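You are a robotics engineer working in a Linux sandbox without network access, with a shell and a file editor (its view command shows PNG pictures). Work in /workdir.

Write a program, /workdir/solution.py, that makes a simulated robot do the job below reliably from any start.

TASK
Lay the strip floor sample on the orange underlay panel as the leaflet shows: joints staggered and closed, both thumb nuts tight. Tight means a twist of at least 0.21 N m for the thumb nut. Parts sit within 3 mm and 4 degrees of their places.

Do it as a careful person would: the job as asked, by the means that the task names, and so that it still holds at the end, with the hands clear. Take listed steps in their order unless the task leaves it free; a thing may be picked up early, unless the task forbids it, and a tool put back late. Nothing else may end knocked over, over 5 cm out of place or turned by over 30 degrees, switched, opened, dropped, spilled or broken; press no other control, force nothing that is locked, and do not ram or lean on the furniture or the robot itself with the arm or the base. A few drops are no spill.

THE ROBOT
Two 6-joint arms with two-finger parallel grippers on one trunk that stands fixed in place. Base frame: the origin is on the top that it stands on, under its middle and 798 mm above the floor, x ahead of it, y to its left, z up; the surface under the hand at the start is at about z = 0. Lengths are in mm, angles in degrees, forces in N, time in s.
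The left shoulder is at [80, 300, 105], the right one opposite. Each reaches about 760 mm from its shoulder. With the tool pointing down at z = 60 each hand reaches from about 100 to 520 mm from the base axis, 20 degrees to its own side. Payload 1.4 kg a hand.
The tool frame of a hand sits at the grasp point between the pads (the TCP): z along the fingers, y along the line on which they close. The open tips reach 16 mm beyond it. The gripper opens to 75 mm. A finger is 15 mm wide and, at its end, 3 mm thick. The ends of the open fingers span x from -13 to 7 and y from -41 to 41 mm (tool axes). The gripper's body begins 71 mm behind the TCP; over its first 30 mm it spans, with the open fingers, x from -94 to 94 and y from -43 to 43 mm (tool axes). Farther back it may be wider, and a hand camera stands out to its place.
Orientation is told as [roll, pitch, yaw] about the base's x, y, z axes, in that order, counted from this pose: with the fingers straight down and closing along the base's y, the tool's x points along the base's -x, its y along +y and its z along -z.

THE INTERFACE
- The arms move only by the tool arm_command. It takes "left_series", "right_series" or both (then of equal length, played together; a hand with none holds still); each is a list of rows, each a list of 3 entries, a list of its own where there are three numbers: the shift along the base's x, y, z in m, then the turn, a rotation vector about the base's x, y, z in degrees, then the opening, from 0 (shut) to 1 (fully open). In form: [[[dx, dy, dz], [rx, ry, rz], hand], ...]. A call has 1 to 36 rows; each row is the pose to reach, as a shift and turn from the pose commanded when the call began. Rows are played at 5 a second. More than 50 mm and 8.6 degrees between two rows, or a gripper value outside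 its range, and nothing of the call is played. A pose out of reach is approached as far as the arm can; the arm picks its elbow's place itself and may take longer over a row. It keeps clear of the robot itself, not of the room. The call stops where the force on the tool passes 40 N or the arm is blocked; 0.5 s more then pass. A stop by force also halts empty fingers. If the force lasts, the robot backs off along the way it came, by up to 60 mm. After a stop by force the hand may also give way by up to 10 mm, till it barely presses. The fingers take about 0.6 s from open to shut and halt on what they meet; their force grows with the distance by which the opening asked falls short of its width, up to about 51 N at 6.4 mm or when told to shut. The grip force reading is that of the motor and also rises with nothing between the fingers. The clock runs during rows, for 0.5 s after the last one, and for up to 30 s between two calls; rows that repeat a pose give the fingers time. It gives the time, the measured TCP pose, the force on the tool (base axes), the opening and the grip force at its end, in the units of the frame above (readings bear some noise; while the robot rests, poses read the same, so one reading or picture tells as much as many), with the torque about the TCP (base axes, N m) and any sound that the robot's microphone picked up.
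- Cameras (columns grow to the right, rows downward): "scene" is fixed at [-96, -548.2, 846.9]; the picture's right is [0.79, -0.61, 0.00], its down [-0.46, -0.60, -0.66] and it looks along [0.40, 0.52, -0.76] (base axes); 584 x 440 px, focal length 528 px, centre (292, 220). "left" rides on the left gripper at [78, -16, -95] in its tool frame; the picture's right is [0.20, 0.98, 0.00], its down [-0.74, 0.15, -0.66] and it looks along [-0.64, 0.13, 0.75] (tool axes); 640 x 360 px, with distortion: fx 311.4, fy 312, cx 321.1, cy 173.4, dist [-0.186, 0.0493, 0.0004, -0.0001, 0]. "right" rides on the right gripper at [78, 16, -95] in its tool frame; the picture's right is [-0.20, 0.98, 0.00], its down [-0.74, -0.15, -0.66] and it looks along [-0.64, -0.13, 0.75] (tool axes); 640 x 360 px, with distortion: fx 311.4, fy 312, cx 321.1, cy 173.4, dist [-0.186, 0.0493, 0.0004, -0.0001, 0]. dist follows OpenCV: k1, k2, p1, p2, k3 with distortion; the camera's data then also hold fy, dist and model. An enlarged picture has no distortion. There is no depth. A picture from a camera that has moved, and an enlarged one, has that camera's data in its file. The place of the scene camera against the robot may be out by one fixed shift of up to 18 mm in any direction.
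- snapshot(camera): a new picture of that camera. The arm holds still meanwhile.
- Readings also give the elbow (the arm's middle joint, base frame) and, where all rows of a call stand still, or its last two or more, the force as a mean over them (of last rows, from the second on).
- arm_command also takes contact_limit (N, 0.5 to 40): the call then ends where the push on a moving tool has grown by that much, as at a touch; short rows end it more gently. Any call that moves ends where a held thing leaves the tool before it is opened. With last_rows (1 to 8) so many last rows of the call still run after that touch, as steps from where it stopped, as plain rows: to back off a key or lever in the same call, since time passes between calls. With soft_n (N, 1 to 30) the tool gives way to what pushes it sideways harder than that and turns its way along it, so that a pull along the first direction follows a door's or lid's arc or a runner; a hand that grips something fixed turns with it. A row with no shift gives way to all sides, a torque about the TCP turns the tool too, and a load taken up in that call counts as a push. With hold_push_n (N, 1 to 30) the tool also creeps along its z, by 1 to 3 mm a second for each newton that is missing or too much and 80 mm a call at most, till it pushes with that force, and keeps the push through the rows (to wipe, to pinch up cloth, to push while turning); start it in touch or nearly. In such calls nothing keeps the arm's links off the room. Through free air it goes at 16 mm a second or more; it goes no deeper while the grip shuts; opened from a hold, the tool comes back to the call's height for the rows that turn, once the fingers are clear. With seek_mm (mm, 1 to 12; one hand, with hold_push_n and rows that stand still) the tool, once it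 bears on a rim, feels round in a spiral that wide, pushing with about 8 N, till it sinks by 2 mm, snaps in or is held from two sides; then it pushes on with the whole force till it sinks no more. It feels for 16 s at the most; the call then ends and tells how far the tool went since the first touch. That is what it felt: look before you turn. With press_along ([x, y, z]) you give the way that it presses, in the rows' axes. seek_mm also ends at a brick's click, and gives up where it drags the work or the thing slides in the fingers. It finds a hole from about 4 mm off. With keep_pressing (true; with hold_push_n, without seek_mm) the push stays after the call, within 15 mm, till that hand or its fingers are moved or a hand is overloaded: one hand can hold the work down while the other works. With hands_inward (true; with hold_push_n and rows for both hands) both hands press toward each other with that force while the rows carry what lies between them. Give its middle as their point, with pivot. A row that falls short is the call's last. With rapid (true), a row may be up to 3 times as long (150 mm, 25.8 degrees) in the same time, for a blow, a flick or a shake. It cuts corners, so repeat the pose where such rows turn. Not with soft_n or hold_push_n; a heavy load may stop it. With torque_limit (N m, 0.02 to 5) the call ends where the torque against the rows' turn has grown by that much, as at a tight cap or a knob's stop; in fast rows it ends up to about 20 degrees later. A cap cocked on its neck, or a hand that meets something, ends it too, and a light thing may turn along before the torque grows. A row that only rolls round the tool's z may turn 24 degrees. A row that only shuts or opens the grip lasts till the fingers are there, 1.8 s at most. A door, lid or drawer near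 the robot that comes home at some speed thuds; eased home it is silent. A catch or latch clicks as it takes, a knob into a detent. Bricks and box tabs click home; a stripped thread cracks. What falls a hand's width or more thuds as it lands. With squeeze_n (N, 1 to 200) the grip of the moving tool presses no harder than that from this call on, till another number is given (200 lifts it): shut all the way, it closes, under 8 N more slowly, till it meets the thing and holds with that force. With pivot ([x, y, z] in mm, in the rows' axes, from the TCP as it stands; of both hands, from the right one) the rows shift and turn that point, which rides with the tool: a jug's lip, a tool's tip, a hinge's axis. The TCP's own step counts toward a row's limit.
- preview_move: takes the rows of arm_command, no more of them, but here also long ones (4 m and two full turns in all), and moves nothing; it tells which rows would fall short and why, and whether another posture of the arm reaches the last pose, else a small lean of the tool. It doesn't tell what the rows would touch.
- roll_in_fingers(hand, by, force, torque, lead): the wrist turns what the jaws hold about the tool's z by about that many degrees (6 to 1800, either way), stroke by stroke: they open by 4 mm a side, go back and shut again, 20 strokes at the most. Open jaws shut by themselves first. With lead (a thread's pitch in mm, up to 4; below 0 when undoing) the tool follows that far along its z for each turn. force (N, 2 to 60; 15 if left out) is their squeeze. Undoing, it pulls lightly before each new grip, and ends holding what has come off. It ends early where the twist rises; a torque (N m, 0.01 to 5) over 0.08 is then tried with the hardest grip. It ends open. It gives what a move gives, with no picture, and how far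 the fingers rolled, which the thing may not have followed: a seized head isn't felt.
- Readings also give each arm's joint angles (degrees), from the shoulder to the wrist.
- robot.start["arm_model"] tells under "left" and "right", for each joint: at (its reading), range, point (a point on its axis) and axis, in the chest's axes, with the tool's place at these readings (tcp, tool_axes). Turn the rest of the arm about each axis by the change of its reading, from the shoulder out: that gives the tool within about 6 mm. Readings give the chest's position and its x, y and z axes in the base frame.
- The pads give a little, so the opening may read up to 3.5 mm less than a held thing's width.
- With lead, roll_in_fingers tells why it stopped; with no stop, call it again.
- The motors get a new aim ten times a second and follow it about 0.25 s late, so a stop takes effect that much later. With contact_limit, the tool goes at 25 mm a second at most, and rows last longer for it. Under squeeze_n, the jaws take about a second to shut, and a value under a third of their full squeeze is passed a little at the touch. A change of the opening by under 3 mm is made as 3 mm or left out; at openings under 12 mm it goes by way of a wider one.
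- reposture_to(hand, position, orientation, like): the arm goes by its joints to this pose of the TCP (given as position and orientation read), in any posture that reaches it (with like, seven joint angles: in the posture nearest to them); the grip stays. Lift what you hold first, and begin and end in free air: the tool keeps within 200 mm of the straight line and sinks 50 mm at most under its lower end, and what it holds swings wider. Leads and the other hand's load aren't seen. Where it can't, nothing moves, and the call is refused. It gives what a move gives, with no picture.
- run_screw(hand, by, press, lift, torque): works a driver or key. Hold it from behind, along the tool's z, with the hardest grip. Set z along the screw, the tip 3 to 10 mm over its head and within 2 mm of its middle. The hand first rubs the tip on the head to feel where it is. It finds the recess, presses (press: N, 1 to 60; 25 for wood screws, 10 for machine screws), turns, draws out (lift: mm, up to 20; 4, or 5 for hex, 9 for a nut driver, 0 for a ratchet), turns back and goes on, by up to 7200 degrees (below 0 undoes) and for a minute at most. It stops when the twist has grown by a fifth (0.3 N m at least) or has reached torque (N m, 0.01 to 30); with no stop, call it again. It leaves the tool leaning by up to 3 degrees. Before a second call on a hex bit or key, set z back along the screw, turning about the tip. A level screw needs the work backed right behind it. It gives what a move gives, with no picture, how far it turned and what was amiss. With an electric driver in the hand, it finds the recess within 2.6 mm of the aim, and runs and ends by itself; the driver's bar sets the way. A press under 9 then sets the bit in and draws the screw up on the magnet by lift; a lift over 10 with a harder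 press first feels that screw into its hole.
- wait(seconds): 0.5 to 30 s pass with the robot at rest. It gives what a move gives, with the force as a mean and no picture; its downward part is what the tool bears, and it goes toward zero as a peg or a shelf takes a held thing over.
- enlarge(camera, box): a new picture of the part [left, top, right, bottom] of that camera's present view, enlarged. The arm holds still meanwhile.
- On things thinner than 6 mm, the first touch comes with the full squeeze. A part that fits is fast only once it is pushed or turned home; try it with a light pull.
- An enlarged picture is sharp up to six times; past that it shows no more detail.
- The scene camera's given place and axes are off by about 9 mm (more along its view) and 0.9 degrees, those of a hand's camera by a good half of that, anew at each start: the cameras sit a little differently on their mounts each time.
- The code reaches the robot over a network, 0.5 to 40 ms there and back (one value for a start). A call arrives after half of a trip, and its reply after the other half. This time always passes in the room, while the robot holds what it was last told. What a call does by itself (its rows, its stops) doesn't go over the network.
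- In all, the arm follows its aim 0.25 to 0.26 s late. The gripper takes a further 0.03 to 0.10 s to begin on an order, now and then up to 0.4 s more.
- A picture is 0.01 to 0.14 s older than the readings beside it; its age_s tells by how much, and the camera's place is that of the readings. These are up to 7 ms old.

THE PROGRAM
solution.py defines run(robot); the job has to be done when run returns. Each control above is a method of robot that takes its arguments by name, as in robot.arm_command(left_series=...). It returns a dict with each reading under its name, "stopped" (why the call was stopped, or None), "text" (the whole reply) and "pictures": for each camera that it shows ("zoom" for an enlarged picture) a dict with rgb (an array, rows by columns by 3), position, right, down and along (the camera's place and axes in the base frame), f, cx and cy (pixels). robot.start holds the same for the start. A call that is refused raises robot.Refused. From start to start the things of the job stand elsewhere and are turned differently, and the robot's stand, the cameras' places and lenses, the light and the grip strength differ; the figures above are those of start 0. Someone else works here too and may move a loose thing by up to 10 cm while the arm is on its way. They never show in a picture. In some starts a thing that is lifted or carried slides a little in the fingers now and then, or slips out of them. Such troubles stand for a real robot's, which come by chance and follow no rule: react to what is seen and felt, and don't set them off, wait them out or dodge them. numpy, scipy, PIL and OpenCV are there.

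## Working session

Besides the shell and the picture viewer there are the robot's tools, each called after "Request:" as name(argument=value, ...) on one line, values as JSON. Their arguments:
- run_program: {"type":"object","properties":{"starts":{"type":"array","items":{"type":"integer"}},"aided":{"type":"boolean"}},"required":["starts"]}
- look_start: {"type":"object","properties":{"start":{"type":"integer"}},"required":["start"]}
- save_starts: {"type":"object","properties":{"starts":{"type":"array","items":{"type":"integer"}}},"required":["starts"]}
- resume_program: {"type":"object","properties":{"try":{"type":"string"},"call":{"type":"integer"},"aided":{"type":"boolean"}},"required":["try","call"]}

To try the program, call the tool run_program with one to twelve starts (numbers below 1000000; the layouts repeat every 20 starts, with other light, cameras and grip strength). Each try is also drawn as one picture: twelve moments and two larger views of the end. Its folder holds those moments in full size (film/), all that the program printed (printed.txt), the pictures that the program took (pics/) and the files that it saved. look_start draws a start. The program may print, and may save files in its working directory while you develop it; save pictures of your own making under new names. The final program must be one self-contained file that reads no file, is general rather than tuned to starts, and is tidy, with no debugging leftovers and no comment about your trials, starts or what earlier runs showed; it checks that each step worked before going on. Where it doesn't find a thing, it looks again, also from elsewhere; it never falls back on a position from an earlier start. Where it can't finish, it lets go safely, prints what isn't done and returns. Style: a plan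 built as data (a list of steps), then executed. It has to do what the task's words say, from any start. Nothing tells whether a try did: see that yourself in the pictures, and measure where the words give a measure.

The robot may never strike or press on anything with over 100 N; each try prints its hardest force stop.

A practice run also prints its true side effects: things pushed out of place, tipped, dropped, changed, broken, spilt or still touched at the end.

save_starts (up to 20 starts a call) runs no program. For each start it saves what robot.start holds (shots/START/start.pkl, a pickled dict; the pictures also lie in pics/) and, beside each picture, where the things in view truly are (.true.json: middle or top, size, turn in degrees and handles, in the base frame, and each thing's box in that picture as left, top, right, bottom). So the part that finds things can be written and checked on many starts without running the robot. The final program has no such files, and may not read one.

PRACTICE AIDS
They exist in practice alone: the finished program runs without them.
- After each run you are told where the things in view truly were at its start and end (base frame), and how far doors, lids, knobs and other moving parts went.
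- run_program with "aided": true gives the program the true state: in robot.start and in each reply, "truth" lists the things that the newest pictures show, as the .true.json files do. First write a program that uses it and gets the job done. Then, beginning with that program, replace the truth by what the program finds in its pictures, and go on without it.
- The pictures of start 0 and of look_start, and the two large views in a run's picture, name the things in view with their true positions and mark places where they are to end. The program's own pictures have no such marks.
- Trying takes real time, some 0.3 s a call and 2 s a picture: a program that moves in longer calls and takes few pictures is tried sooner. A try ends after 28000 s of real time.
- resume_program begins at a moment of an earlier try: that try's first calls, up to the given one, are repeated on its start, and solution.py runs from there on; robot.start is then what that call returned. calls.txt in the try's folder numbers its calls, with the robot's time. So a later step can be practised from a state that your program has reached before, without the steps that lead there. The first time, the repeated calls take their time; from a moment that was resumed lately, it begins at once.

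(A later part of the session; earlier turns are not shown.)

```bash
cd /workdir && dev/lg 125 ' *(glide|settle)' | head -150
```

```text
RESUME 601 1061.2 1061.2
CHECKPOINT call 601 threshold bar t 1061.2
STEP threshold bar
move threshold bar right 12.0 True [22.86 0. 22.38 0. -18. 0. ]
[1] inspect threshold bar s0.81 e[0.83 0.61] n311 [0.21 0.13 -2.13 1.44 -0.02 0.04] t 1068.5
move threshold bar right 12.0 True [22.86 0. 22.38 0. -18. 0. ]
[2] last threshold bar s0.78 e[0.33 0.73] n83 [-0.14 -0.13 0.86 -0.17 0.09 0.12] t 1073.4
width 48.1 57.5
[3] held threshold bar s0.80 e[0.33 0.77] n72 [0.26 -1.12 0.17 0.34 0.08 -0.13] t 1085.8
move threshold bar left 2.0 False [22.86 0. 22.38 0. -18. 0. ]
[4] inspect threshold bar s0.90 e[0.86 0.81] n314 [-1.3 0.5 -1.02 0.04 0.22 0.09] t 1103.9
move threshold bar left 2.0 False [22.86 0. 22.38 0. -18. 0. ]
[5] last threshold bar s0.88 e[0.33 0.8 ] n83 [1.14 -1.3 0.23 -0.16 -0.01 -0.09] t 1107.2
width 48.4 57.2
sighting 1.61 [50. -25. 14.]
[6] panel panel s0.81 e[0.33 0.72] n39 [1.53 0.05 0.43 0.11 -0.35 -0.2 ] t 1119.3
[7] held threshold bar s0.81 e[0.33 0.76] n70 [-0.04 -0.17 0.21 -0.46 -0.26 0.48] t 1119.3
TRUE threshold bar [-0.5 -100.1 61. ] -1.0 0 panel [374.0, -88.0] -92.0
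[8] held threshold bar s0.84 e[0.33 0.77] n70 [0.25 0.28 -0.4 0.48 -0.34 -0.15] t 1133.0
on pins at [-1.18 -0.17 13.45 0.22 0.23 -0.3 ]
TRUE threshold bar [-1.5 -100.1 45. ] 0.0 0 panel [374.0, -88.0] -92.0
TRUE threshold bar [-1.5 -100.1 44. ] 0.0 0 panel [374.0, -88.0] -92.0
[9] panel panel s0.64 e[0.33 0.72] n135 [0.43 -0.15 0.07 -0.27 -0.05 -0.56] t 1140.5
[10] laid threshold bar s0.77 e[0.33 0.79] n129 [-0.42 -0.83 -1.19 0.26 -0.44 -0.01] t 1140.5
laid at [-0.42 -0.83 -1.19 0.26 -0.44 -0.01]
TRUE threshold bar [-1.5 -100.1 32. ] 0.0 0 panel [374.0, -88.0] -92.0
CHECKPOINT call 643 left thumb nut t 1141.6
STEP left thumb nut
move thumb nut right 3.8 False [0.55 0.95 20.61 -12.56 -7.25 -119.49]
[11] inspect thumb nut s0.85 e[0.33 0.33] n102 [1.16 0.85 1.47 -1.44 -1.62 -1.17] t 1151.2
move thumb nut right 3.8 False [0.55 0.95 20.61 -12.56 -7.25 -119.49]
[12] last thumb nut s0.85 e[0.33 0.33] n52 [0.21 -0.58 0.45 0.41 0.02 -0. ] t 1155.2
width 28.3 57.4
sighting 0.79 [-25. 25. 14.]
[13] stud stud s0.67 e[0.4 0.47] n31 [0.68 1.82 -0.04 -0. -0. 0. ] t 1169.2
[14] held thumb nut s0.88 e[0.33 0.33] n34 [-0.5 0.48 0.07 0.79 -0.68 0. ] t 1169.2
TRUE thumb nut [-114.8 -122.1 72. ] 21.0 3 panel [374.0, -88.0] -92.0
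TRUE thumb nut [-88.7 -96.2 60. ] 21.0 2 panel [374.0, -88.0] -92.0
pressed None F [0.1, 0.2, 1.5] T [0.03, -0.03, 0.01] w 28.3 miss [0.09 -0.58 2.1 -0.05 0.05 -0.22] z 78.2 None
[15] held thumb nut s0.91 e[0.33 0.33] n34 [0.3 0.47 0.36 0.49 0.01 0.01] t 1182.2
on stud at [0.9 0.4 -1.04 0.43 -0.02 -0.22]
TRUE thumb nut [-88.7 -96.2 57. ] 21.0 2 panel [374.0, -88.0] -92.0
 STOP right 1189.3 stopped in row 27 (right hand): the torque grew by the amount asked; the commanded pose is now the measured one
first turn stopped in row 27 (right hand): the torque grew by the amount asked; the commanded pose is now the measured one F [-3.0, -2.9, -2.5] T [0.27, -0.21, -0.07] w 2
clock: 1189.3
left_position: [230.7, 588.6, 255.6]
left_orientation: [23.6, -30.3, 14.3]
left_wrist_force: [1.2, -0.5, 0.0]
left_torque: [-0.01, 0.0, 0.0]
left_width: 74.9
left_finger_force: 0.0
left_joint angles: [-55.2, -7.6, 0.0, 87.6, 62.2, 90.0, -34.4]
left_elbow: [51.9, 288.0, 366.9]
right_position: [279.0, -0.3, 77.0]
right_orientation: [-2.0, -11.0, -48.4]
right_wrist_force: [-3.0, -2.9, -2.5]
right_torque: [0.27, -0.21, -0.07]
right_width: 27.0
right_finger_force: 58.1
right_joint angles: [52.0, 24.2, 0.0, 84.9, 74.9, 100.5, 100.9]
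right_elbow: [139.0, -199.0, 345.9]
right joints allow a turn about the tool's z of: [10.0, -230.0]
chest position: [0.1, 0.1, 104.8]
chest axes: [[1.0, 0.0, 0.0], [0.0, 1.0, 0.0], [0.0, 0.0, 1.0]]
stopped in row 27 (right hand): the torque grew by the amount asked; the commanded pose is now the measured one
turned at [-0.04 -1.97 -2.68 0.46 0.72 150.1 ]
TRUE thumb nut [-90.6 -100.2 55. ] 157.0 0 panel [374.0, -88.0] -92.0
relaxed None F [-1.8, -1.0, 0.2] T [0.08, -0.06, 0.0] w 27.0 miss [-0.42 0.51 0.01 -0.01 -0.14 0.12] z 76.6 None
pulled None F [-1.3, -0.4, -2.8] T [0.28, -0.22, 0.03] w 27.0 miss [-0.3 0.01 -2.82 -0.14 0. 0.08] z 76.8 None
strokes right 225.0 [-0.26 -0.97 21. -0. -0. -105. ]
[16] nut thumb nut s0.86 e[0.33 0.33] n55 [-0.52 -1.92 -0.49 0.05 -0.01 -0. ] 48.0 t 1206.7
TRUE thumb nut [-90.6 -100.2 55. ] 157.0 0 panel [374.0, -88.0] -92.0
stroke 0 None F [0.2, -0.1, 1.4] T [-0.03, 0.0, 0.03] w 28.3 miss [0.8 -0. -0.81 -0.01 0.1 0.16] z 76.4 None
turned 224.84336024913603
opened None F [-0.6, -0.6, 0.7] T [0.03, 0.01, 0.01] w 39.5 miss [-0.1 0.19 -0.93 -0.15 0.14 0.36] z 76.3 None
stroke 1 None F [-1.2, -1.7, 0.3] T [0.01, 0.05, 0.03] w 28.3 miss [0.21 -0.01 -1.91 -0.11 -0.17 0.55] z 74.5 None
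turned 224.45452846914588
opened None F [-0.2, -0.1, 0.0] T [0.03, -0.06, 0.02] w 39.3 miss [0.03 -0.81 -1.63 -0.32 0.05 0.15] z 74.8 None
stroke 2 None F [-1.2, 0.4, -0.3] T [0.02, -0.08, 0.05] w 28.1 miss [0.13 -0.31 -1.77 -0.34 0.05 0.65] z 73.9 None
turned 224.35241971972073
opened None F [0.0, -1.8, -0.5] T [-0.01, 0.0, 0.0] w 39.0 miss [0.33 -0.4 -1.75 -0.41 0. 0.24] z 73.9 None
[17] nut thumb nut s0.83 e[0.33 0.33] n49 [0.64 1.22 0. 0. 0.07 0. ] 45.7 t 1259.9
TRUE thumb nut [-90.6 -100.2 53. ] 198.0 0 panel [374.0, -88.0] -92.0
stroke 3 None F [1.6, 0.9, 0.5] T [-0.02, -0.1, 0.04] w 27.8 miss [-0.38 0.53 -1.69 0.05 0.15 0.56] z 73.2 None
turned 224.43999024009167
opened None F [0.0, 0.1, 0.1] T [0.0, -0.02, 0.02] w 39.8 miss [-0.87 0.05 -1.1 -0.37 0.14 0.25] z 73.8 None
stroke 4 None F [0.8, 1.0, 0.5] T [-0.09, -0.18, 0.07] w 26.8 miss [-0.05 -0.18 -1.93 -0.13 0.28 0.46] z 72.2 None
turned 224.5387317696717
opened None F [0.5, 0.9, 0.4] T [-0.02, 0.0, 0.03] w 39.8 miss [-0.56 -0.28 -2.2 -0.02 0.1 0.26] z 71.9 None
stroke 5 None F [0.0, -0.6, 0.1] T [0.18, -0.19, 0.08] w 27.0 miss [-1.5 1.32 -1.46 0.1 0.28 0.57] z 71.9 None
turned 224.43382744468045
opened None F [-0.5, -0.7, 0.4] T [0.07, 0.05, 0.03] w 40.0 miss [-1.58 0.5 -1.37 0.01 0.46 0.37] z 72.0 None
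[18] nut thumb nut s0.84 e[0.33 0.33] n51 [-0.06 -0.38 0.38 0.01 0.04 0. ] 43.7 t 1312.7
TRUE thumb nut [-90.6 -100.2 50. ] 234.0 0 panel [374.0, -88.0] -92.0
stroke 6 None F [1.2, 2.5, 1.0] T [-0.14, 0.0, 0.01] w 26.8 miss [-0.4 0.44 -1.25 0.1 0.28 0.47] z 71.7 None
turned 224.5338243146888
opened None F [1.8, 1.4, -0.5] T [0.0, -0.01, -0.02] w 39.8 miss [-0.79 0.05 -1.65 -0.11 0.28 0.26] z 71.3 None
stroke 7 None F [1.2, 1.4, -0.2] T [-0.1, -0.14, 0.06] w 27.0 miss [-0.71 0.72 -1.08 0.36 0.42 0.48] z 71.1 None
turned 224.52324179951177
opened None F [0.1, -0.3, -0.8] T [0.02, 0.01, 0.0] w 40.0 miss [-1.2 0.32 -1.2 0.11 0.5 0.27] z 71.0 None
stroke 8 None F [-1.0, -1.1, 0.4] T [-0.02, -0.05, 0.2] w 26.8 miss [-0.59 0.53 0.44 0.28 -0.16 1.65] z 71.8 None
turned 223.34680776089112
opened None F [0.2, -0.9, -0.8] T [-0.01, -0.01, 0.01] w 39.8 miss [-0.78 -0.45 0.53 -0.12 0.05 0.55] z 71.9 None
[19] nut thumb nut s0.86 e[0.33 0.33] n50 [-0.95 -1.09 0.49 0.08 0.05 -0. ] 41.9 t 1365.2
TRUE thumb nut [-90.6 -100.2 48. ] -80.0 0 panel [374.0, -88.0] -92.0
 STOP right 1370.2 stopped in row 4 (right hand): the torque grew by the amount asked; the commanded pose is now the measured one
stroke 9 stopped in row 4 (right hand): the torque grew by the amount asked; the commanded pose is now the measured one F [0.0, 1.1, 1.0] T [0.17, -0.16, -0.08] w 26.8 mi
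turned 6.635405716989695
clock: 1370.2
left_position: [230.9, 588.5, 255.5]
left_orientation: [23.5, -30.3, 14.3]
left_wrist_force: [0.3, -0.6, -0.5]
left_torque: [0.01, 0.0, 0.03]
left_width: 74.9
left_finger_force: 0.2
left_joint angles: [-55.2, -7.6, 0.0, 87.7, 62.2, 89.9, -34.4]
left_elbow: [51.9, 288.0, 366.9]
right_position: [276.1, -2.2, 70.9]
right_orientation: [1.9, -2.0, 154.6]
right_wrist_force: [0.0, 1.1, 1.0]
right_torque: [0.17, -0.16, -0.08]
right_width: 26.8
right_finger_force: 58.1
right_joint angles: [60.0, 22.6, 0.0, 89.5, 70.1, 88.1, -94.6]
right_elbow: [121.0, -195.2, 349.0]
right joints allow a turn about the tool's z of: [220.0, -20.0]
chest position: [0.1, 0.1, 104.8]
chest axes: [[1.0, 0.0, 0.0], [0.0, 1.0, 0.0], [0.0, 0.0, 1.0]]
stopped in row 4 (right hand): the torque grew by the amount asked; the commanded pose is now the measured one
opened None F [0.8, 1.1, 0.0] T [-0.01, -0.02, -0.03] w 39.8 miss [0.19 0.4 -0.1 0.02 0.09 0.5 ] z 71.7 None
[20] nut thumb nut s0.79 e[0.33 0.33] n55 [0.35 0.43 -0.97 -0.03 0.07 0. ] 40.9 t 1371.3
TRUE thumb nut [-90.6 -100.2 48. ] 272.0 0 panel [374.0, -88.0] -92.0
CHECKPOINT call 726 right thumb nut t 1372.3
STEP right thumb nut
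move thumb nut left 10.6 False [6.53 -1.75 19.41 67.54 -8.89 151.71]
[21] inspect thumb nut s0.79 e[0.33 0.33] n113 [-0.59 -0.42 0.21 0.71 3.26 8.33] t 1383.4
move thumb nut left 9.0 False [5.86 -3.38 19.41 61.72 -16.54 138.63]
[22] last thumb nut s0.85 e[0.33 0.33] n57 [0.19 0.32 -0.28 -0.04 -0.1 -0.02] t 1389.0
width 26.8 58.0
sighting 1.29 [25. 0. 25.]
[23] stud stud s0.79 e[0.33 0.49] n30 [-0.16 -0.03 -0.12 0. 0. -0. ] t 1405.1
[24] held thumb nut s0.85 e[0.33 0.33] n37 [-0.85 -0.53 0.38 0.79 1.65 0. ] t 1405.1
TRUE thumb nut [83.8 -79.1 74. ] 111.0 1 panel [374.0, -88.0] -92.0
TRUE thumb nut [-90.6 -100.2 48. ] 272.0 0 panel [374.0, -88.0] -92.0
TRUE thumb nut [88.5 -100. 58. ] 111.0 2 panel [374.0, -88.0] -92.0
TRUE thumb nut [-90.6 -100.2 48. ] 272.0 0 panel [374.0, -88.0] -92.0
pressed None F [-0.8, 2.5, -0.3] T [-0.14, -0.13, -0.06] w 26.8 miss [0.23 0.34 1.37 -0.2 0.05 -0.19] z 76.2 None
[25] held thumb nut s0.90 e[0.33 0.33] n38 [-0.3 -0.16 -0.04 0.17 0.86 -0.01] t 1418.2
on stud at [-0.62 -0.3 -2.17 0.32 0.72 -0.19]
TRUE thumb nut [89.5 -99.9 55. ] 111.0 0 panel [374.0, -87.0] -92.0
```

```bash
cd /workdir && wc -l src/*.py && cat src/s9*.py
```

```text
   121 src/s1_geom.py
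   165 src/s2_shapes.py
   316 src/s3_vision.py
   248 src/s4_arm.py
   434 src/s5_cell.py
   244 src/s6_find.py
   248 src/s7_grips.py
   285 src/s8_skills.py
   248 src/s9_job.py
  2309 total
# ---------------------------------------------------------------- the steps of the job

SHORT_OF_HOME = 14.0


def highest_end(offset, half_length):
    """How high the higher end of a part is over its place."""
    return offset[Z] + abs(offset[4]) * RAD * half_length


def set_strip_down(cell, shape, place):
    """Sets a strip down a little short of its place, and returns it."""
    start, inward = shift(y=-SHORT_OF_HOME) @ place, -np.sign(place[X, 3])
    arm, _ = carry(cell, shape, start)
    for _ in range(3):
        if len(cell.laid) % 2:
            # Between the heights of the rail and of the row's first strip, it moves that one up to its rail.
            first = cell.laid[-1]
            end = (inv(cell.panel.pose) @ first.pose)[X, 3] - inward * (first.shape.high[X] + shape.high[X])
            outside, inside = min(inward * (end - place[X, 3]), 1) - 4, 2
        else:
            outside = inside = 2.5
        cell.travel(arm, arm.joints(holding_at(cell, arm, shift(inward * outside, 0, STRAIGHT_RISE + 2) @ start)))
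        arm.settle(holding_at(cell, arm, shift(inward * outside, 0, 13) @ start), 0.8)
        if inside != outside:
            arm.glide(holding_at(cell, arm, shift(inward * inside, 0, 13) @ start), 20, 0.8)
        arm.glide(holding_at(cell, arm, shift(inward * inside, 0, -1) @ start), 30, 0.8)
        miss = held_off(cell, arm, start)
        dev.say('down at', miss)  #dev
        if highest_end(miss, shape.high[X]) < 4:
            strip = let_go(cell, arm)
            strip.pose = cell.panel.pose @ start @ flat(miss[X], miss[Y], 0, miss[5])
            return strip
        arm.glide(shift(z=STRAIGHT_RISE - miss[Z]) @ arm.pose)
        sight_load(cell, arm, cell.panel.pose @ start)
    raise Trouble("the %s doesn't go down between its neighbours" % shape.name)


def lying_near(cell, shape, place, bounds):
    """A loose part of that shape that lies at the place within bounds on its six freedoms, or None."""
    for part in cell.parts:
        if part.shape is shape and (np.abs(untwist(inv(cell.panel.pose @ place) @ part.pose)) < bounds).all():
            return part
    return None


def lay_strip(cell, shape, place):
    strip = lying_near(cell, shape, place, (6, 35, 2.5, 3, 3, 10)) or set_strip_down(cell, shape, place)
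    for beyond, allowed in ((3, 0.9), (4, 1.1), (5, 1.5), (6, 2)):
        offset = untwist(inv(cell.panel.pose @ place) @ strip.pose)
        frame = cell.panel.pose @ place @ shift(offset[X], offset[Y])
        arm = push(cell, strip, frame, -1, beyond - offset[Y], 6, 6 + 0.7 * abs(offset[5]))
        strip.pose = cell.panel.pose @ place @ shift(offset[X])
        miss = untwist(inv(place) @ sight_laid(cell, arm, strip, (1.5, 3, 0.15, 0.1, 0.1, 1)))
        dev.say('laid at', miss)  #dev
        if abs(miss[Y] + 0.7) + abs(miss[5]) * RAD * shape.high[X] < allowed:
            strip.pose = cell.panel.pose @ place @ shift(miss[X])
            return accept(cell, strip)
    raise Trouble("the joint of the %s doesn't close" % shape.name)


def thread_on_pins(cell, shape, place, pins, release):
    """Lowers a part over two pins of that height, lets go at the release height and returns it and the arm."""
    arm, _ = carry(cell, shape, shift(z=max(release, pins - 9)) @ place)
    for along, across in ((0, 0), (0, 0), (2, 0), (-2, 0), (0, 1.7), (0, -1.7), (4, 0), (-4, 0), (7, 0), (-7, 0)):
        cell.travel(arm, arm.joints(holding_at(cell, arm, shift(along, across, pins + 10) @ place)))
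        arm.settle(holding_at(cell, arm, shift(along, across, pins + 3.5) @ place), 0.4)
        dev.truth(cell, shape)  #dev
        arm.glide(holding_at(cell, arm, shift(along, across, pins - 10) @ place), 12, 1)
        offset = held_off(cell, arm, place)
        dev.say('on pins at', offset)  #dev
        dev.truth(cell, shape)  #dev
        if highest_end(offset, 85) < pins - 4.5:
            arm.glide(holding_at(cell, arm, shift(offset[X], offset[Y], release) @ place), 20, 1)
            dev.truth(cell, shape)  #dev
            part = let_go(cell, arm, 7)
            part.pose = cell.panel.pose @ place
            return part, arm
        arm.glide(shift(z=14) @ arm.pose)
        sight_load(cell, arm, cell.panel.pose @ shift(z=pins - 9) @ place)
    raise Trouble("the %s doesn't go onto its pins" % shape.name)


def lay_on_pins(cell, shape, place):
    pins, release = {SKIRTING: (DOWEL_TOP - WALL_TOP, -1), THRESHOLD: (STUD_TOP - UNDERLAY, 14)}[shape]
    part, arm = thread_on_pins(cell, shape, place, pins, release)
    offset = untwist(inv(place) @ sight_laid(cell, arm, part, (0.6, 0.6, 3, 1, 2, 0.3)))
    dev.say('laid at', offset)  #dev
    dev.truth(cell, shape)  #dev
    accept(cell, part)


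THREAD_PITCH = 1.25


def turn_rows(arm, axis, grip, first, last, pitch=0.0):
    """Rows that turn a grip about the z axis of a pose, from one angle to another, along a thread."""
    angles = spaced(first, last, 8.2)
    return arm.joints(axis @ flat(0, 0, pitch * angles / 360, angles) @ grip)


def report(arm, tag):  #dev
    r = arm.reply  #dev
    dev.say(tag, r['stopped'], 'F', r[arm.name + '_wrist_force'], 'T', r[arm.name + '_torque'], 'w', arm.width, 'miss', between(arm.tool(arm.aim), arm.pose), 'z', arm.pose[2, 3].round(1), r['text'][:0], r.get('sound'))  #dev


def start_nut(cell, place):
    """Sets a nut on its stud and gives it a first turn."""
    top = shift(*place[:2, 3], STUD_TOP)
    arm, planner = carry(cell, NUT, top)
    costs = planner.held_costs(arm)
    top, angle = inv(cell.panel.pose) @ planner.goals[costs.argmin()], 600 / costs.min()
    dev.truth(cell, NUT)  #dev
    cell.travel(arm, arm.joints(holding_at(cell, arm, shift(z=11) @ top)))
    arm.settle(holding_at(cell, arm, shift(z=2.5) @ top), 0.4)
    dev.truth(cell, NUT)  #dev
    arm.glide(holding_at(cell, arm, shift(z=-3.5) @ top), 10, 0.7)
    report(arm, 'pressed')  #dev
    measure_load(cell, arm, cell.look(arm, True))
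    dev.say('on stud at', untwist(inv(cell.panel.pose @ top) @ arm.pose @ arm.load.pose))  #dev
    dev.truth(cell, NUT)  #dev
    axis = cell.panel.pose @ top
    arm.play(turn_rows(arm, axis, shift(z=-3) @ inv(arm.load.pose), 0, -angle, THREAD_PITCH), torque_limit=0.3)
    report(arm, 'first turn')  #dev
    dev.say(arm.reply['text'])  #dev
    dev.say('turned at', untwist(inv(cell.panel.pose @ top) @ arm.pose @ arm.load.pose))  #dev
    dev.truth(cell, NUT)  #dev
    here = arm.pose
    arm.glide(here, 20, 0.7)
    report(arm, 'relaxed')  #dev
    arm.glide(shift(z=3) @ here, 20, 0.7)
    report(arm, 'pulled')  #dev
    arm.glide(here, 20, 0.7)
    nut = let_go(cell, arm, 9)
    nut.pose = cell.panel.pose @ shift(z=-1.5) @ top
    return nut


def sight_nut(cell, arm, nut):
    """Finds the nut on its stud from close by; the arm's aim is corrected so that it is where it belongs."""
    view = cell.look(arm)
    seen = fit(Thing(NUT, nut.pose), [view], (1.2, 1.2, 1.5, 0.3, 0.3, 0.1), cell.laid)
    offset = untwist(inv(nut.pose) @ seen.pose)
    dev.note('nut', cell, seen, [view], offset, (inv(cell.panel.pose) @ seen.pose)[2, 3].round(1))  #dev
    dev.truth(cell, NUT)  #dev
    if seen.score < 0.45:
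        raise Trouble("the thumb nut isn't on its stud")
    nut.pose = nut.pose @ shift(z=offset[Z])
    arm.drift = shift(*(nut.pose - seen.pose)[:3, 3]) @ arm.drift


def screw_down(cell, nut, place):
    planner, grips = Planner(cell, NUT, cell.panel.pose @ shift(z=2) @ place, cell.ground_without(nut)), GRIPS[NUT]
    arm = min(cell.arms, key=lambda arm: (planner.laying[arm] + grips.cost).min() + cell.parked(arm))
    grip = grips.poses[(planner.laying[arm] + grips.cost).argmin()]
    costs = planner.laying_costs(arm, grip[None])[:, 0]
    angle = 600 / costs.min()
    grip = inv(cell.panel.pose @ shift(z=2) @ place) @ planner.goals[costs.argmin()] @ shift(z=1.5) @ grip
    nut.pose = cell.panel.pose @ shift(*place[:2, 3], nut.pose[Z, 3] - BOARD_TOP)
    dev.say('strokes', arm.name, angle, untwist(grip @ inv(FINGERS_DOWN)))  #dev
    arm.opening = grips.width + 10
    cell.travel(arm, arm.joints(shift(z=10) @ nut.pose @ grip), rest=2)
    for stroke in range(40):
        if stroke % 3 == 0:
            sight_nut(cell, arm, nut)
        arm.glide(nut.pose @ grip, 50, 0.7)
        arm.jaws(0)
        stopped = arm.play(turn_rows(arm, nut.pose, grip, 0, -angle, THREAD_PITCH), torque_limit=0.3)
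        report(arm, 'stroke %d' % stroke)  #dev
        turned = (60 - yaw_of(inv(nut.pose) @ arm.pose @ inv(grip))) % 360 - 60
        dev.say('turned', turned)  #dev
        if stopped:
            dev.say(arm.reply['text'])  #dev
        nut.pose = nut.pose @ shift(z=-THREAD_PITCH * turned / 360)
        arm.jaws(grips.width + 10)
        report(arm, 'opened')  #dev
        if stopped and turned < 25:
            break
        arm.play(turn_rows(arm, nut.pose, grip, -turned, 0))
    sight_nut(cell, arm, nut)
    arm.lift(25)


def fit_nut(cell, shape, place):
    nut = lying_near(cell, shape, place, (4, 4, 13, 12, 12, 181)) or start_nut(cell, place)
    screw_down(cell, nut, place)
    accept(cell, nut)


def recover(cell):
    """Lifts the hands clear after a mishap and looks at everything anew."""
    for arm in cell.arms:
        if not cell.parked(arm):
            if not arm.load and 8 < arm.width < FULL_OPENING - 4:
                arm.jaws(arm.width + OPEN_TO_LEAVE)
            arm.lift(25)
    cell.sure = False
    for arm in sorted(cell.arms, key=lambda arm: -arm.pose[Z, 3]):
        cell.park(arm)
    for arm in cell.arms:
        arm.anchor(arm.aim)
    take_stock(cell)


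Step = collections.namedtuple("Step", "name action shape place")


def make_plan():
    plan = []
    for row, (left, right) in enumerate([(LONG, SHORT), (SHORT, LONG)] * 2):
        y = WALL_Y - 25 - ROW_PITCH * row
        plan += [Step("row %d, left strip" % (row + 1), lay_strip, left, shift(left.high[X] - 120, y, UNDERLAY)),
                 Step("row %d, right strip" % (row + 1), lay_strip, right, shift(120 - right.high[X], y, UNDERLAY))]
    return plan + [
        Step("skirting", lay_on_pins, SKIRTING, shift(0, DOWEL_Y - 3, WALL_TOP)),
        Step("threshold bar", lay_on_pins, THRESHOLD, shift(0, STUD_Y, UNDERLAY)),
        Step("left thumb nut", fit_nut, NUT, shift(-STUD_X, STUD_Y, UNDERLAY + STRIP_HEIGHT)),
        Step("right thumb nut", fit_nut, NUT, shift(STUD_X, STUD_Y, UNDERLAY + STRIP_HEIGHT))]


def carry_out(cell, step):
    """Does a step; after a mishap it looks at everything anew and tries again."""
    for cell.setbacks in range(8):
        try:
            if cell.setbacks:
                recover(cell)
            make_room(cell, step.shape, step.place)
            return step.action(cell, step.shape, step.place)
        except Trouble as trouble:
            print("%s: %s" % (step.name, trouble))
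            dev.say('TROUBLE', step.name, trouble)  #dev
    raise Trouble("too many setbacks")


def run(robot):
    robot = dev.Proxy(robot)  #dev
    cell, plan = Cell(robot), make_plan()
    try:
        survey(cell)
        dev.trim(plan)  #dev
        while plan:
            dev.checkpoint(cell, plan[0].name, left=len(plan))  #dev
            dev.say('STEP', plan[0].name)  #dev
            carry_out(cell, plan[0])
            del plan[0]
    except (Trouble, robot.Refused) as trouble:
        print("Stopped: %s. Not done: %s." % (trouble, "; ".join(step.name for step in plan)))
    dev.finish(cell)  #dev
```

```bash
cd /workdir && ls runs | tail -5 && dev/lg 125 ' *(glide|settle)' | sed -n '140,260p'
```

```text
015_start125
016_start0
017_start0
018_start125
019_start125
sighting 1.29 [25. 0. 25.]
[23] stud stud s0.79 e[0.33 0.49] n30 [-0.16 -0.03 -0.12 0. 0. -0. ] t 1405.1
[24] held thumb nut s0.85 e[0.33 0.33] n37 [-0.85 -0.53 0.38 0.79 1.65 0. ] t 1405.1
TRUE thumb nut [83.8 -79.1 74. ] 111.0 1 panel [374.0, -88.0] -92.0
TRUE thumb nut [-90.6 -100.2 48. ] 272.0 0 panel [374.0, -88.0] -92.0
TRUE thumb nut [88.5 -100. 58. ] 111.0 2 panel [374.0, -88.0] -92.0
TRUE thumb nut [-90.6 -100.2 48. ] 272.0 0 panel [374.0, -88.0] -92.0
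pressed None F [-0.8, 2.5, -0.3] T [-0.14, -0.13, -0.06] w 26.8 miss [0.23 0.34 1.37 -0.2 0.05 -0.19] z 76.2 None
[25] held thumb nut s0.90 e[0.33 0.33] n38 [-0.3 -0.16 -0.04 0.17 0.86 -0.01] t 1418.2
on stud at [-0.62 -0.3 -2.17 0.32 0.72 -0.19]
TRUE thumb nut [89.5 -99.9 55. ] 111.0 0 panel [374.0, -87.0] -92.0
TRUE thumb nut [-89.6 -100.2 48. ] 272.0 0 panel [374.0, -87.0] -92.0
first turn None F [-3.4, 3.2, -1.8] T [0.04, 0.08, 0.04] w 26.8 miss [0.47 0.4 0.58 -0.05 -0.35 0.24] z 75.6 None
clock: 1422.5
left_position: [274.3, -174.0, 83.9]
left_orientation: [2.7, -47.1, -139.4]
left_wrist_force: [-3.4, 3.2, -1.8]
left_torque: [0.04, 0.08, 0.04]
left_width: 26.8
left_finger_force: 57.5
left_joint angles: [55.7, 53.3, 0.0, 41.5, 74.7, 43.8, -78.1]
left_elbow: [191.0, 109.1, 263.1]
right_position: [233.0, -626.7, 280.3]
right_orientation: [-37.5, 4.4, 40.5]
right_wrist_force: [-0.2, 0.1, -0.5]
right_torque: [0.03, 0.02, -0.03]
right_width: 39.8
right_finger_force: 0.1
right_joint angles: [-55.3, -7.8, 0.0, 88.0, 62.0, 90.0, -97.2]
right_elbow: [51.0, -287.1, 367.0]
left joints allow a turn about the tool's z of: [30.0, -20.0]
chest position: [0.1, 0.1, 104.8]
chest axes: [[1.0, 0.0, 0.0], [0.0, 1.0, 0.0], [0.0, 0.0, 1.0]]
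turned at [-0.71 -0.04 -2.9 -0.24 0.39 -134.76]
TRUE thumb nut [89.5 -99.9 55. ] -23.0 0 panel [374.0, -87.0] -92.0
TRUE thumb nut [-89.6 -100.2 48. ] 272.0 0 panel [374.0, -87.0] -92.0
relaxed None F [0.2, -0.6, -0.2] T [-0.01, 0.07, 0.08] w 26.8 miss [-0.29 -0.12 0.27 -0.06 -0.05 0.18] z 75.9 None
pulled None F [0.9, -1.4, 0.7] T [-0.02, 0.06, 0.0] w 26.8 miss [0.32 -0.03 -2.49 0.01 -0.11 -0.44] z 76.1 None
strokes right 225.0 [-0.71 -0.71 21. -0. -0. -135. ]
[26] nut thumb nut s0.81 e[0.33 0.33] n56 [-0.75 0.2 -1.31 0.02 0.04 0. ] 47.2 t 1442.5
TRUE thumb nut [89.5 -99.9 55. ] -23.0 0 panel [374.0, -87.0] -92.0
TRUE thumb nut [-89.6 -100.2 48. ] 272.0 0 panel [374.0, -87.0] -92.0
stroke 0 None F [0.9, 1.1, 0.3] T [-0.15, -0.01, 0.07] w 26.8 miss [0.32 -0.18 -0.3 0.21 -0.04 1.15] z 76.1 None
turned 223.85045582733608
opened None F [0.4, -0.5, 0.3] T [0.01, 0.03, 0.04] w 39.8 miss [0.22 -0.17 -0.5 0.22 -0.04 0.95] z 75.9 None
stroke 1 None F [2.9, 0.9, 1.1] T [-0.15, 0.11, 0.04] w 26.8 miss [0.34 -0.57 -0.8 0.12 -0.14 0.84] z 74.8 None
turned 224.1559512462984
opened None F [1.0, 0.3, 0.6] T [-0.02, -0.01, 0.01] w 39.8 miss [0.24 -0.68 -0.91 0.11 -0.14 0.94] z 74.7 None
stroke 2 None F [-0.8, -0.9, 0.1] T [0.05, 0.01, 0.05] w 26.8 miss [-0.16 0.15 -1.14 0.02 -0.04 1.04] z 73.7 None
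turned 223.957144509346
opened None F [0.4, 0.4, -0.3] T [0.03, -0.01, 0.02] w 39.8 miss [0.04 -0.16 -1.04 0.02 -0.04 0.94] z 73.8 None
[27] nut thumb nut s0.86 e[0.33 0.33] n56 [0.65 -0.56 0.46 0. 0.01 -0. ] 45.3 t 1495.4
TRUE thumb nut [89.5 -99.9 53. ] 24.0 0 panel [374.0, -87.0] -92.0
TRUE thumb nut [-89.6 -100.2 48. ] 272.0 0 panel [374.0, -87.0] -92.0
stroke 3 None F [1.9, 0.7, 1.6] T [-0.17, 0.11, 0.01] w 26.8 miss [0.61 0.15 -1.02 0.2 -0.14 1.25] z 73.5 None
turned 223.7528024141198
opened None F [0.7, -0.1, -0.7] T [0.01, 0.0, -0.01] w 39.8 miss [0.72 -0.14 -1.11 0.11 -0.14 0.94] z 73.4 None
stroke 4 None F [1.5, 0.4, 0.5] T [-0.09, 0.0, 0.03] w 26.8 miss [0.33 -0.15 -1.35 0.01 -0.03 1.14] z 72.4 None
turned 223.8572472287957
opened None F [-0.3, -0.1, -0.4] T [0.0, 0.0, -0.03] w 39.8 miss [-0.06 -0.46 -1.37 0.01 0.07 1.14] z 72.4 None
stroke 5 None F [-0.2, 0.2, 0.1] T [-0.05, -0.33, 0.04] w 26.8 miss [0.54 -0.45 -1.29 -0.1 0.07 1.34] z 71.7 None
turned 223.6587410544546
opened None F [0.5, -0.1, 0.0] T [0.02, -0.01, 0.04] w 39.8 miss [0.45 -0.55 -0.98 -0.1 -0.03 1.34] z 72.0 None
[28] nut thumb nut s0.84 e[0.33 0.33] n52 [-0.4 0.37 0.05 -0.05 0.01 0. ] 43.0 t 1548.1
TRUE thumb nut [90.6 -100.9 50. ] 70.0 0 panel [374.0, -87.0] -92.0
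TRUE thumb nut [-89.6 -100.2 48. ] 272.0 0 panel [374.0, -87.0] -92.0
stroke 6 None F [-1.5, -0.9, 0.4] T [0.03, -0.1, 0.01] w 26.8 miss [0.06 -0.32 -0.63 -0.1 -0.13 1.34] z 71.6 None
turned 223.66288792134094
opened None F [0.1, 0.3, 0.8] T [0.01, 0.02, 0.02] w 39.8 miss [-0.03 -0.63 -0.54 -0.08 -0.03 1.04] z 71.7 None
stroke 7 None F [-0.4, -0.9, -0.2] T [0.02, -0.33, -0.05] w 26.8 miss [-0.12 -0.42 -1.07 -0.3 -0.02 1.53] z 70.4 None
turned 223.46823496897338
opened None F [-0.2, 0.0, -0.5] T [0.0, -0.03, 0.04] w 39.8 miss [0.18 -0.62 -1.06 -0.29 -0.02 1.23] z 70.4 None
stroke 8 None F [-0.9, 0.3, 0.6] T [-0.13, -0.07, -0.02] w 26.8 miss [0.37 -0.43 -0.6 0.02 0.07 0.95] z 70.1 None
turned 224.05494037712128
opened None F [0.6, -0.4, 0.2] T [0.0, 0.0, 0.02] w 39.8 miss [-0.13 -0.43 -0.5 -0.08 0.07 1.04] z 70.2 None
[29] nut thumb nut s0.84 e[0.33 0.33] n55 [-0.13 -0.19 -0.15 0. 0.01 0. ] 40.6 t 1600.7
TRUE thumb nut [90.6 -100.9 48. ] 115.0 0 panel [374.0, -87.0] -92.0
TRUE thumb nut [-89.6 -100.2 48. ] 272.0 0 panel [374.0, -87.0] -92.0
 STOP right 1606.1 stopped in row 5 (right hand): the torque grew by the amount asked; the commanded pose is now the measured one
stroke 9 stopped in row 5 (right hand): the torque grew by the amount asked; the commanded pose is now the measured one F [0.1, 0.8, 0.0] T [-0.03, 0.0, -0.05] w 26.8 mis
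turned 21.757928676657315
clock: 1606.1
left_position: [228.0, 616.4, 272.0]
left_orientation: [37.3, -6.8, -25.9]
left_wrist_force: [0.0, 0.3, 0.9]
left_torque: [-0.01, 0.01, 0.02]
left_width: 38.7
left_finger_force: 0.1
left_joint angles: [-55.0, -7.8, 0.0, 88.0, 62.0, 90.2, -78.6]
left_elbow: [51.0, 286.8, 367.1]
right_position: [268.4, -178.4, 68.4]
right_orientation: [2.6, -0.6, 109.5]
right_wrist_force: [0.1, 0.8, 0.0]
right_torque: [-0.03, 0.0, -0.05]
right_width: 26.8
right_finger_force: 57.8
right_joint angles: [39.2, -0.5, 0.0, 118.0, 64.8, 88.6, -70.4]
right_elbow: [73.9, -288.9, 368.9]
right joints allow a turn about the tool's z of: [200.0, -40.0]
chest position: [0.1, 0.1, 104.8]
chest axes: [[1.0, 0.0, 0.0], [0.0, 1.0, 0.0], [0.0, 0.0, 1.0]]
stopped in row 5 (right hand): the torque grew by the amount asked; the commanded pose is now the measured one
opened None F [-0.1, 0.0, -0.2] T [0.0, 0.03, -0.05] w 39.8 miss [-0.11 0.21 0. -0. -0. 0.1 ] z 69.4 None
[30] nut thumb nut s0.81 e[0.33 0.33] n52 [0.85 0.36 0.3 -0.04 0.08 -0. ] 40.8 t 1607.2
TRUE thumb nut [90.6 -100.9 48. ] 92.0 0 panel [374.0, -87.0] -92.0
TRUE thumb nut [-89.6 -100.2 48. ] 272.0 0 panel [374.0, -87.0] -92.0
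TRUE long floor strip [47.8 35.7 32. ] 0.0 0 panel [374.0, -87.0] -92.0
TRUE short floor strip [71.4 -9.5 32. ] 0.0 0 panel [374.0, -87.0] -92.0
TRUE short floor strip [73.2 80.6 32. ] 0.0 0 panel [374.0, -87.0] -92.0
TRUE long floor strip [-46.8 80.4 32. ] 0.0 0 panel [374.0, -87.0] -92.0
TRUE long floor strip [-47.7 -9.7 32. ] 0.0 0 panel [374.0, -87.0] -92.0
TRUE short floor strip [-73.1 -54.6 32. ] 0.0 0 panel [374.0, -87.0] -92.0
TRUE short floor strip [-72.3 35.5 32. ] 0.0 0 panel [374.0, -87.0] -92.0
TRUE long floor strip [46.9 -54.4 32. ] 0.0 0 panel [374.0, -87.0] -92.0
TRUE skirting board [1.1 111.1 66. ] 0.0 0 panel [374.0, -87.0] -92.0
TRUE threshold bar [-0.5 -100.1 32. ] 0.0 0 panel [374.0, -87.0] -92.0
TRUE thumb nut [90.6 -100.9 48. ] 92.0 0 panel [374.0, -87.0] -92.0
```

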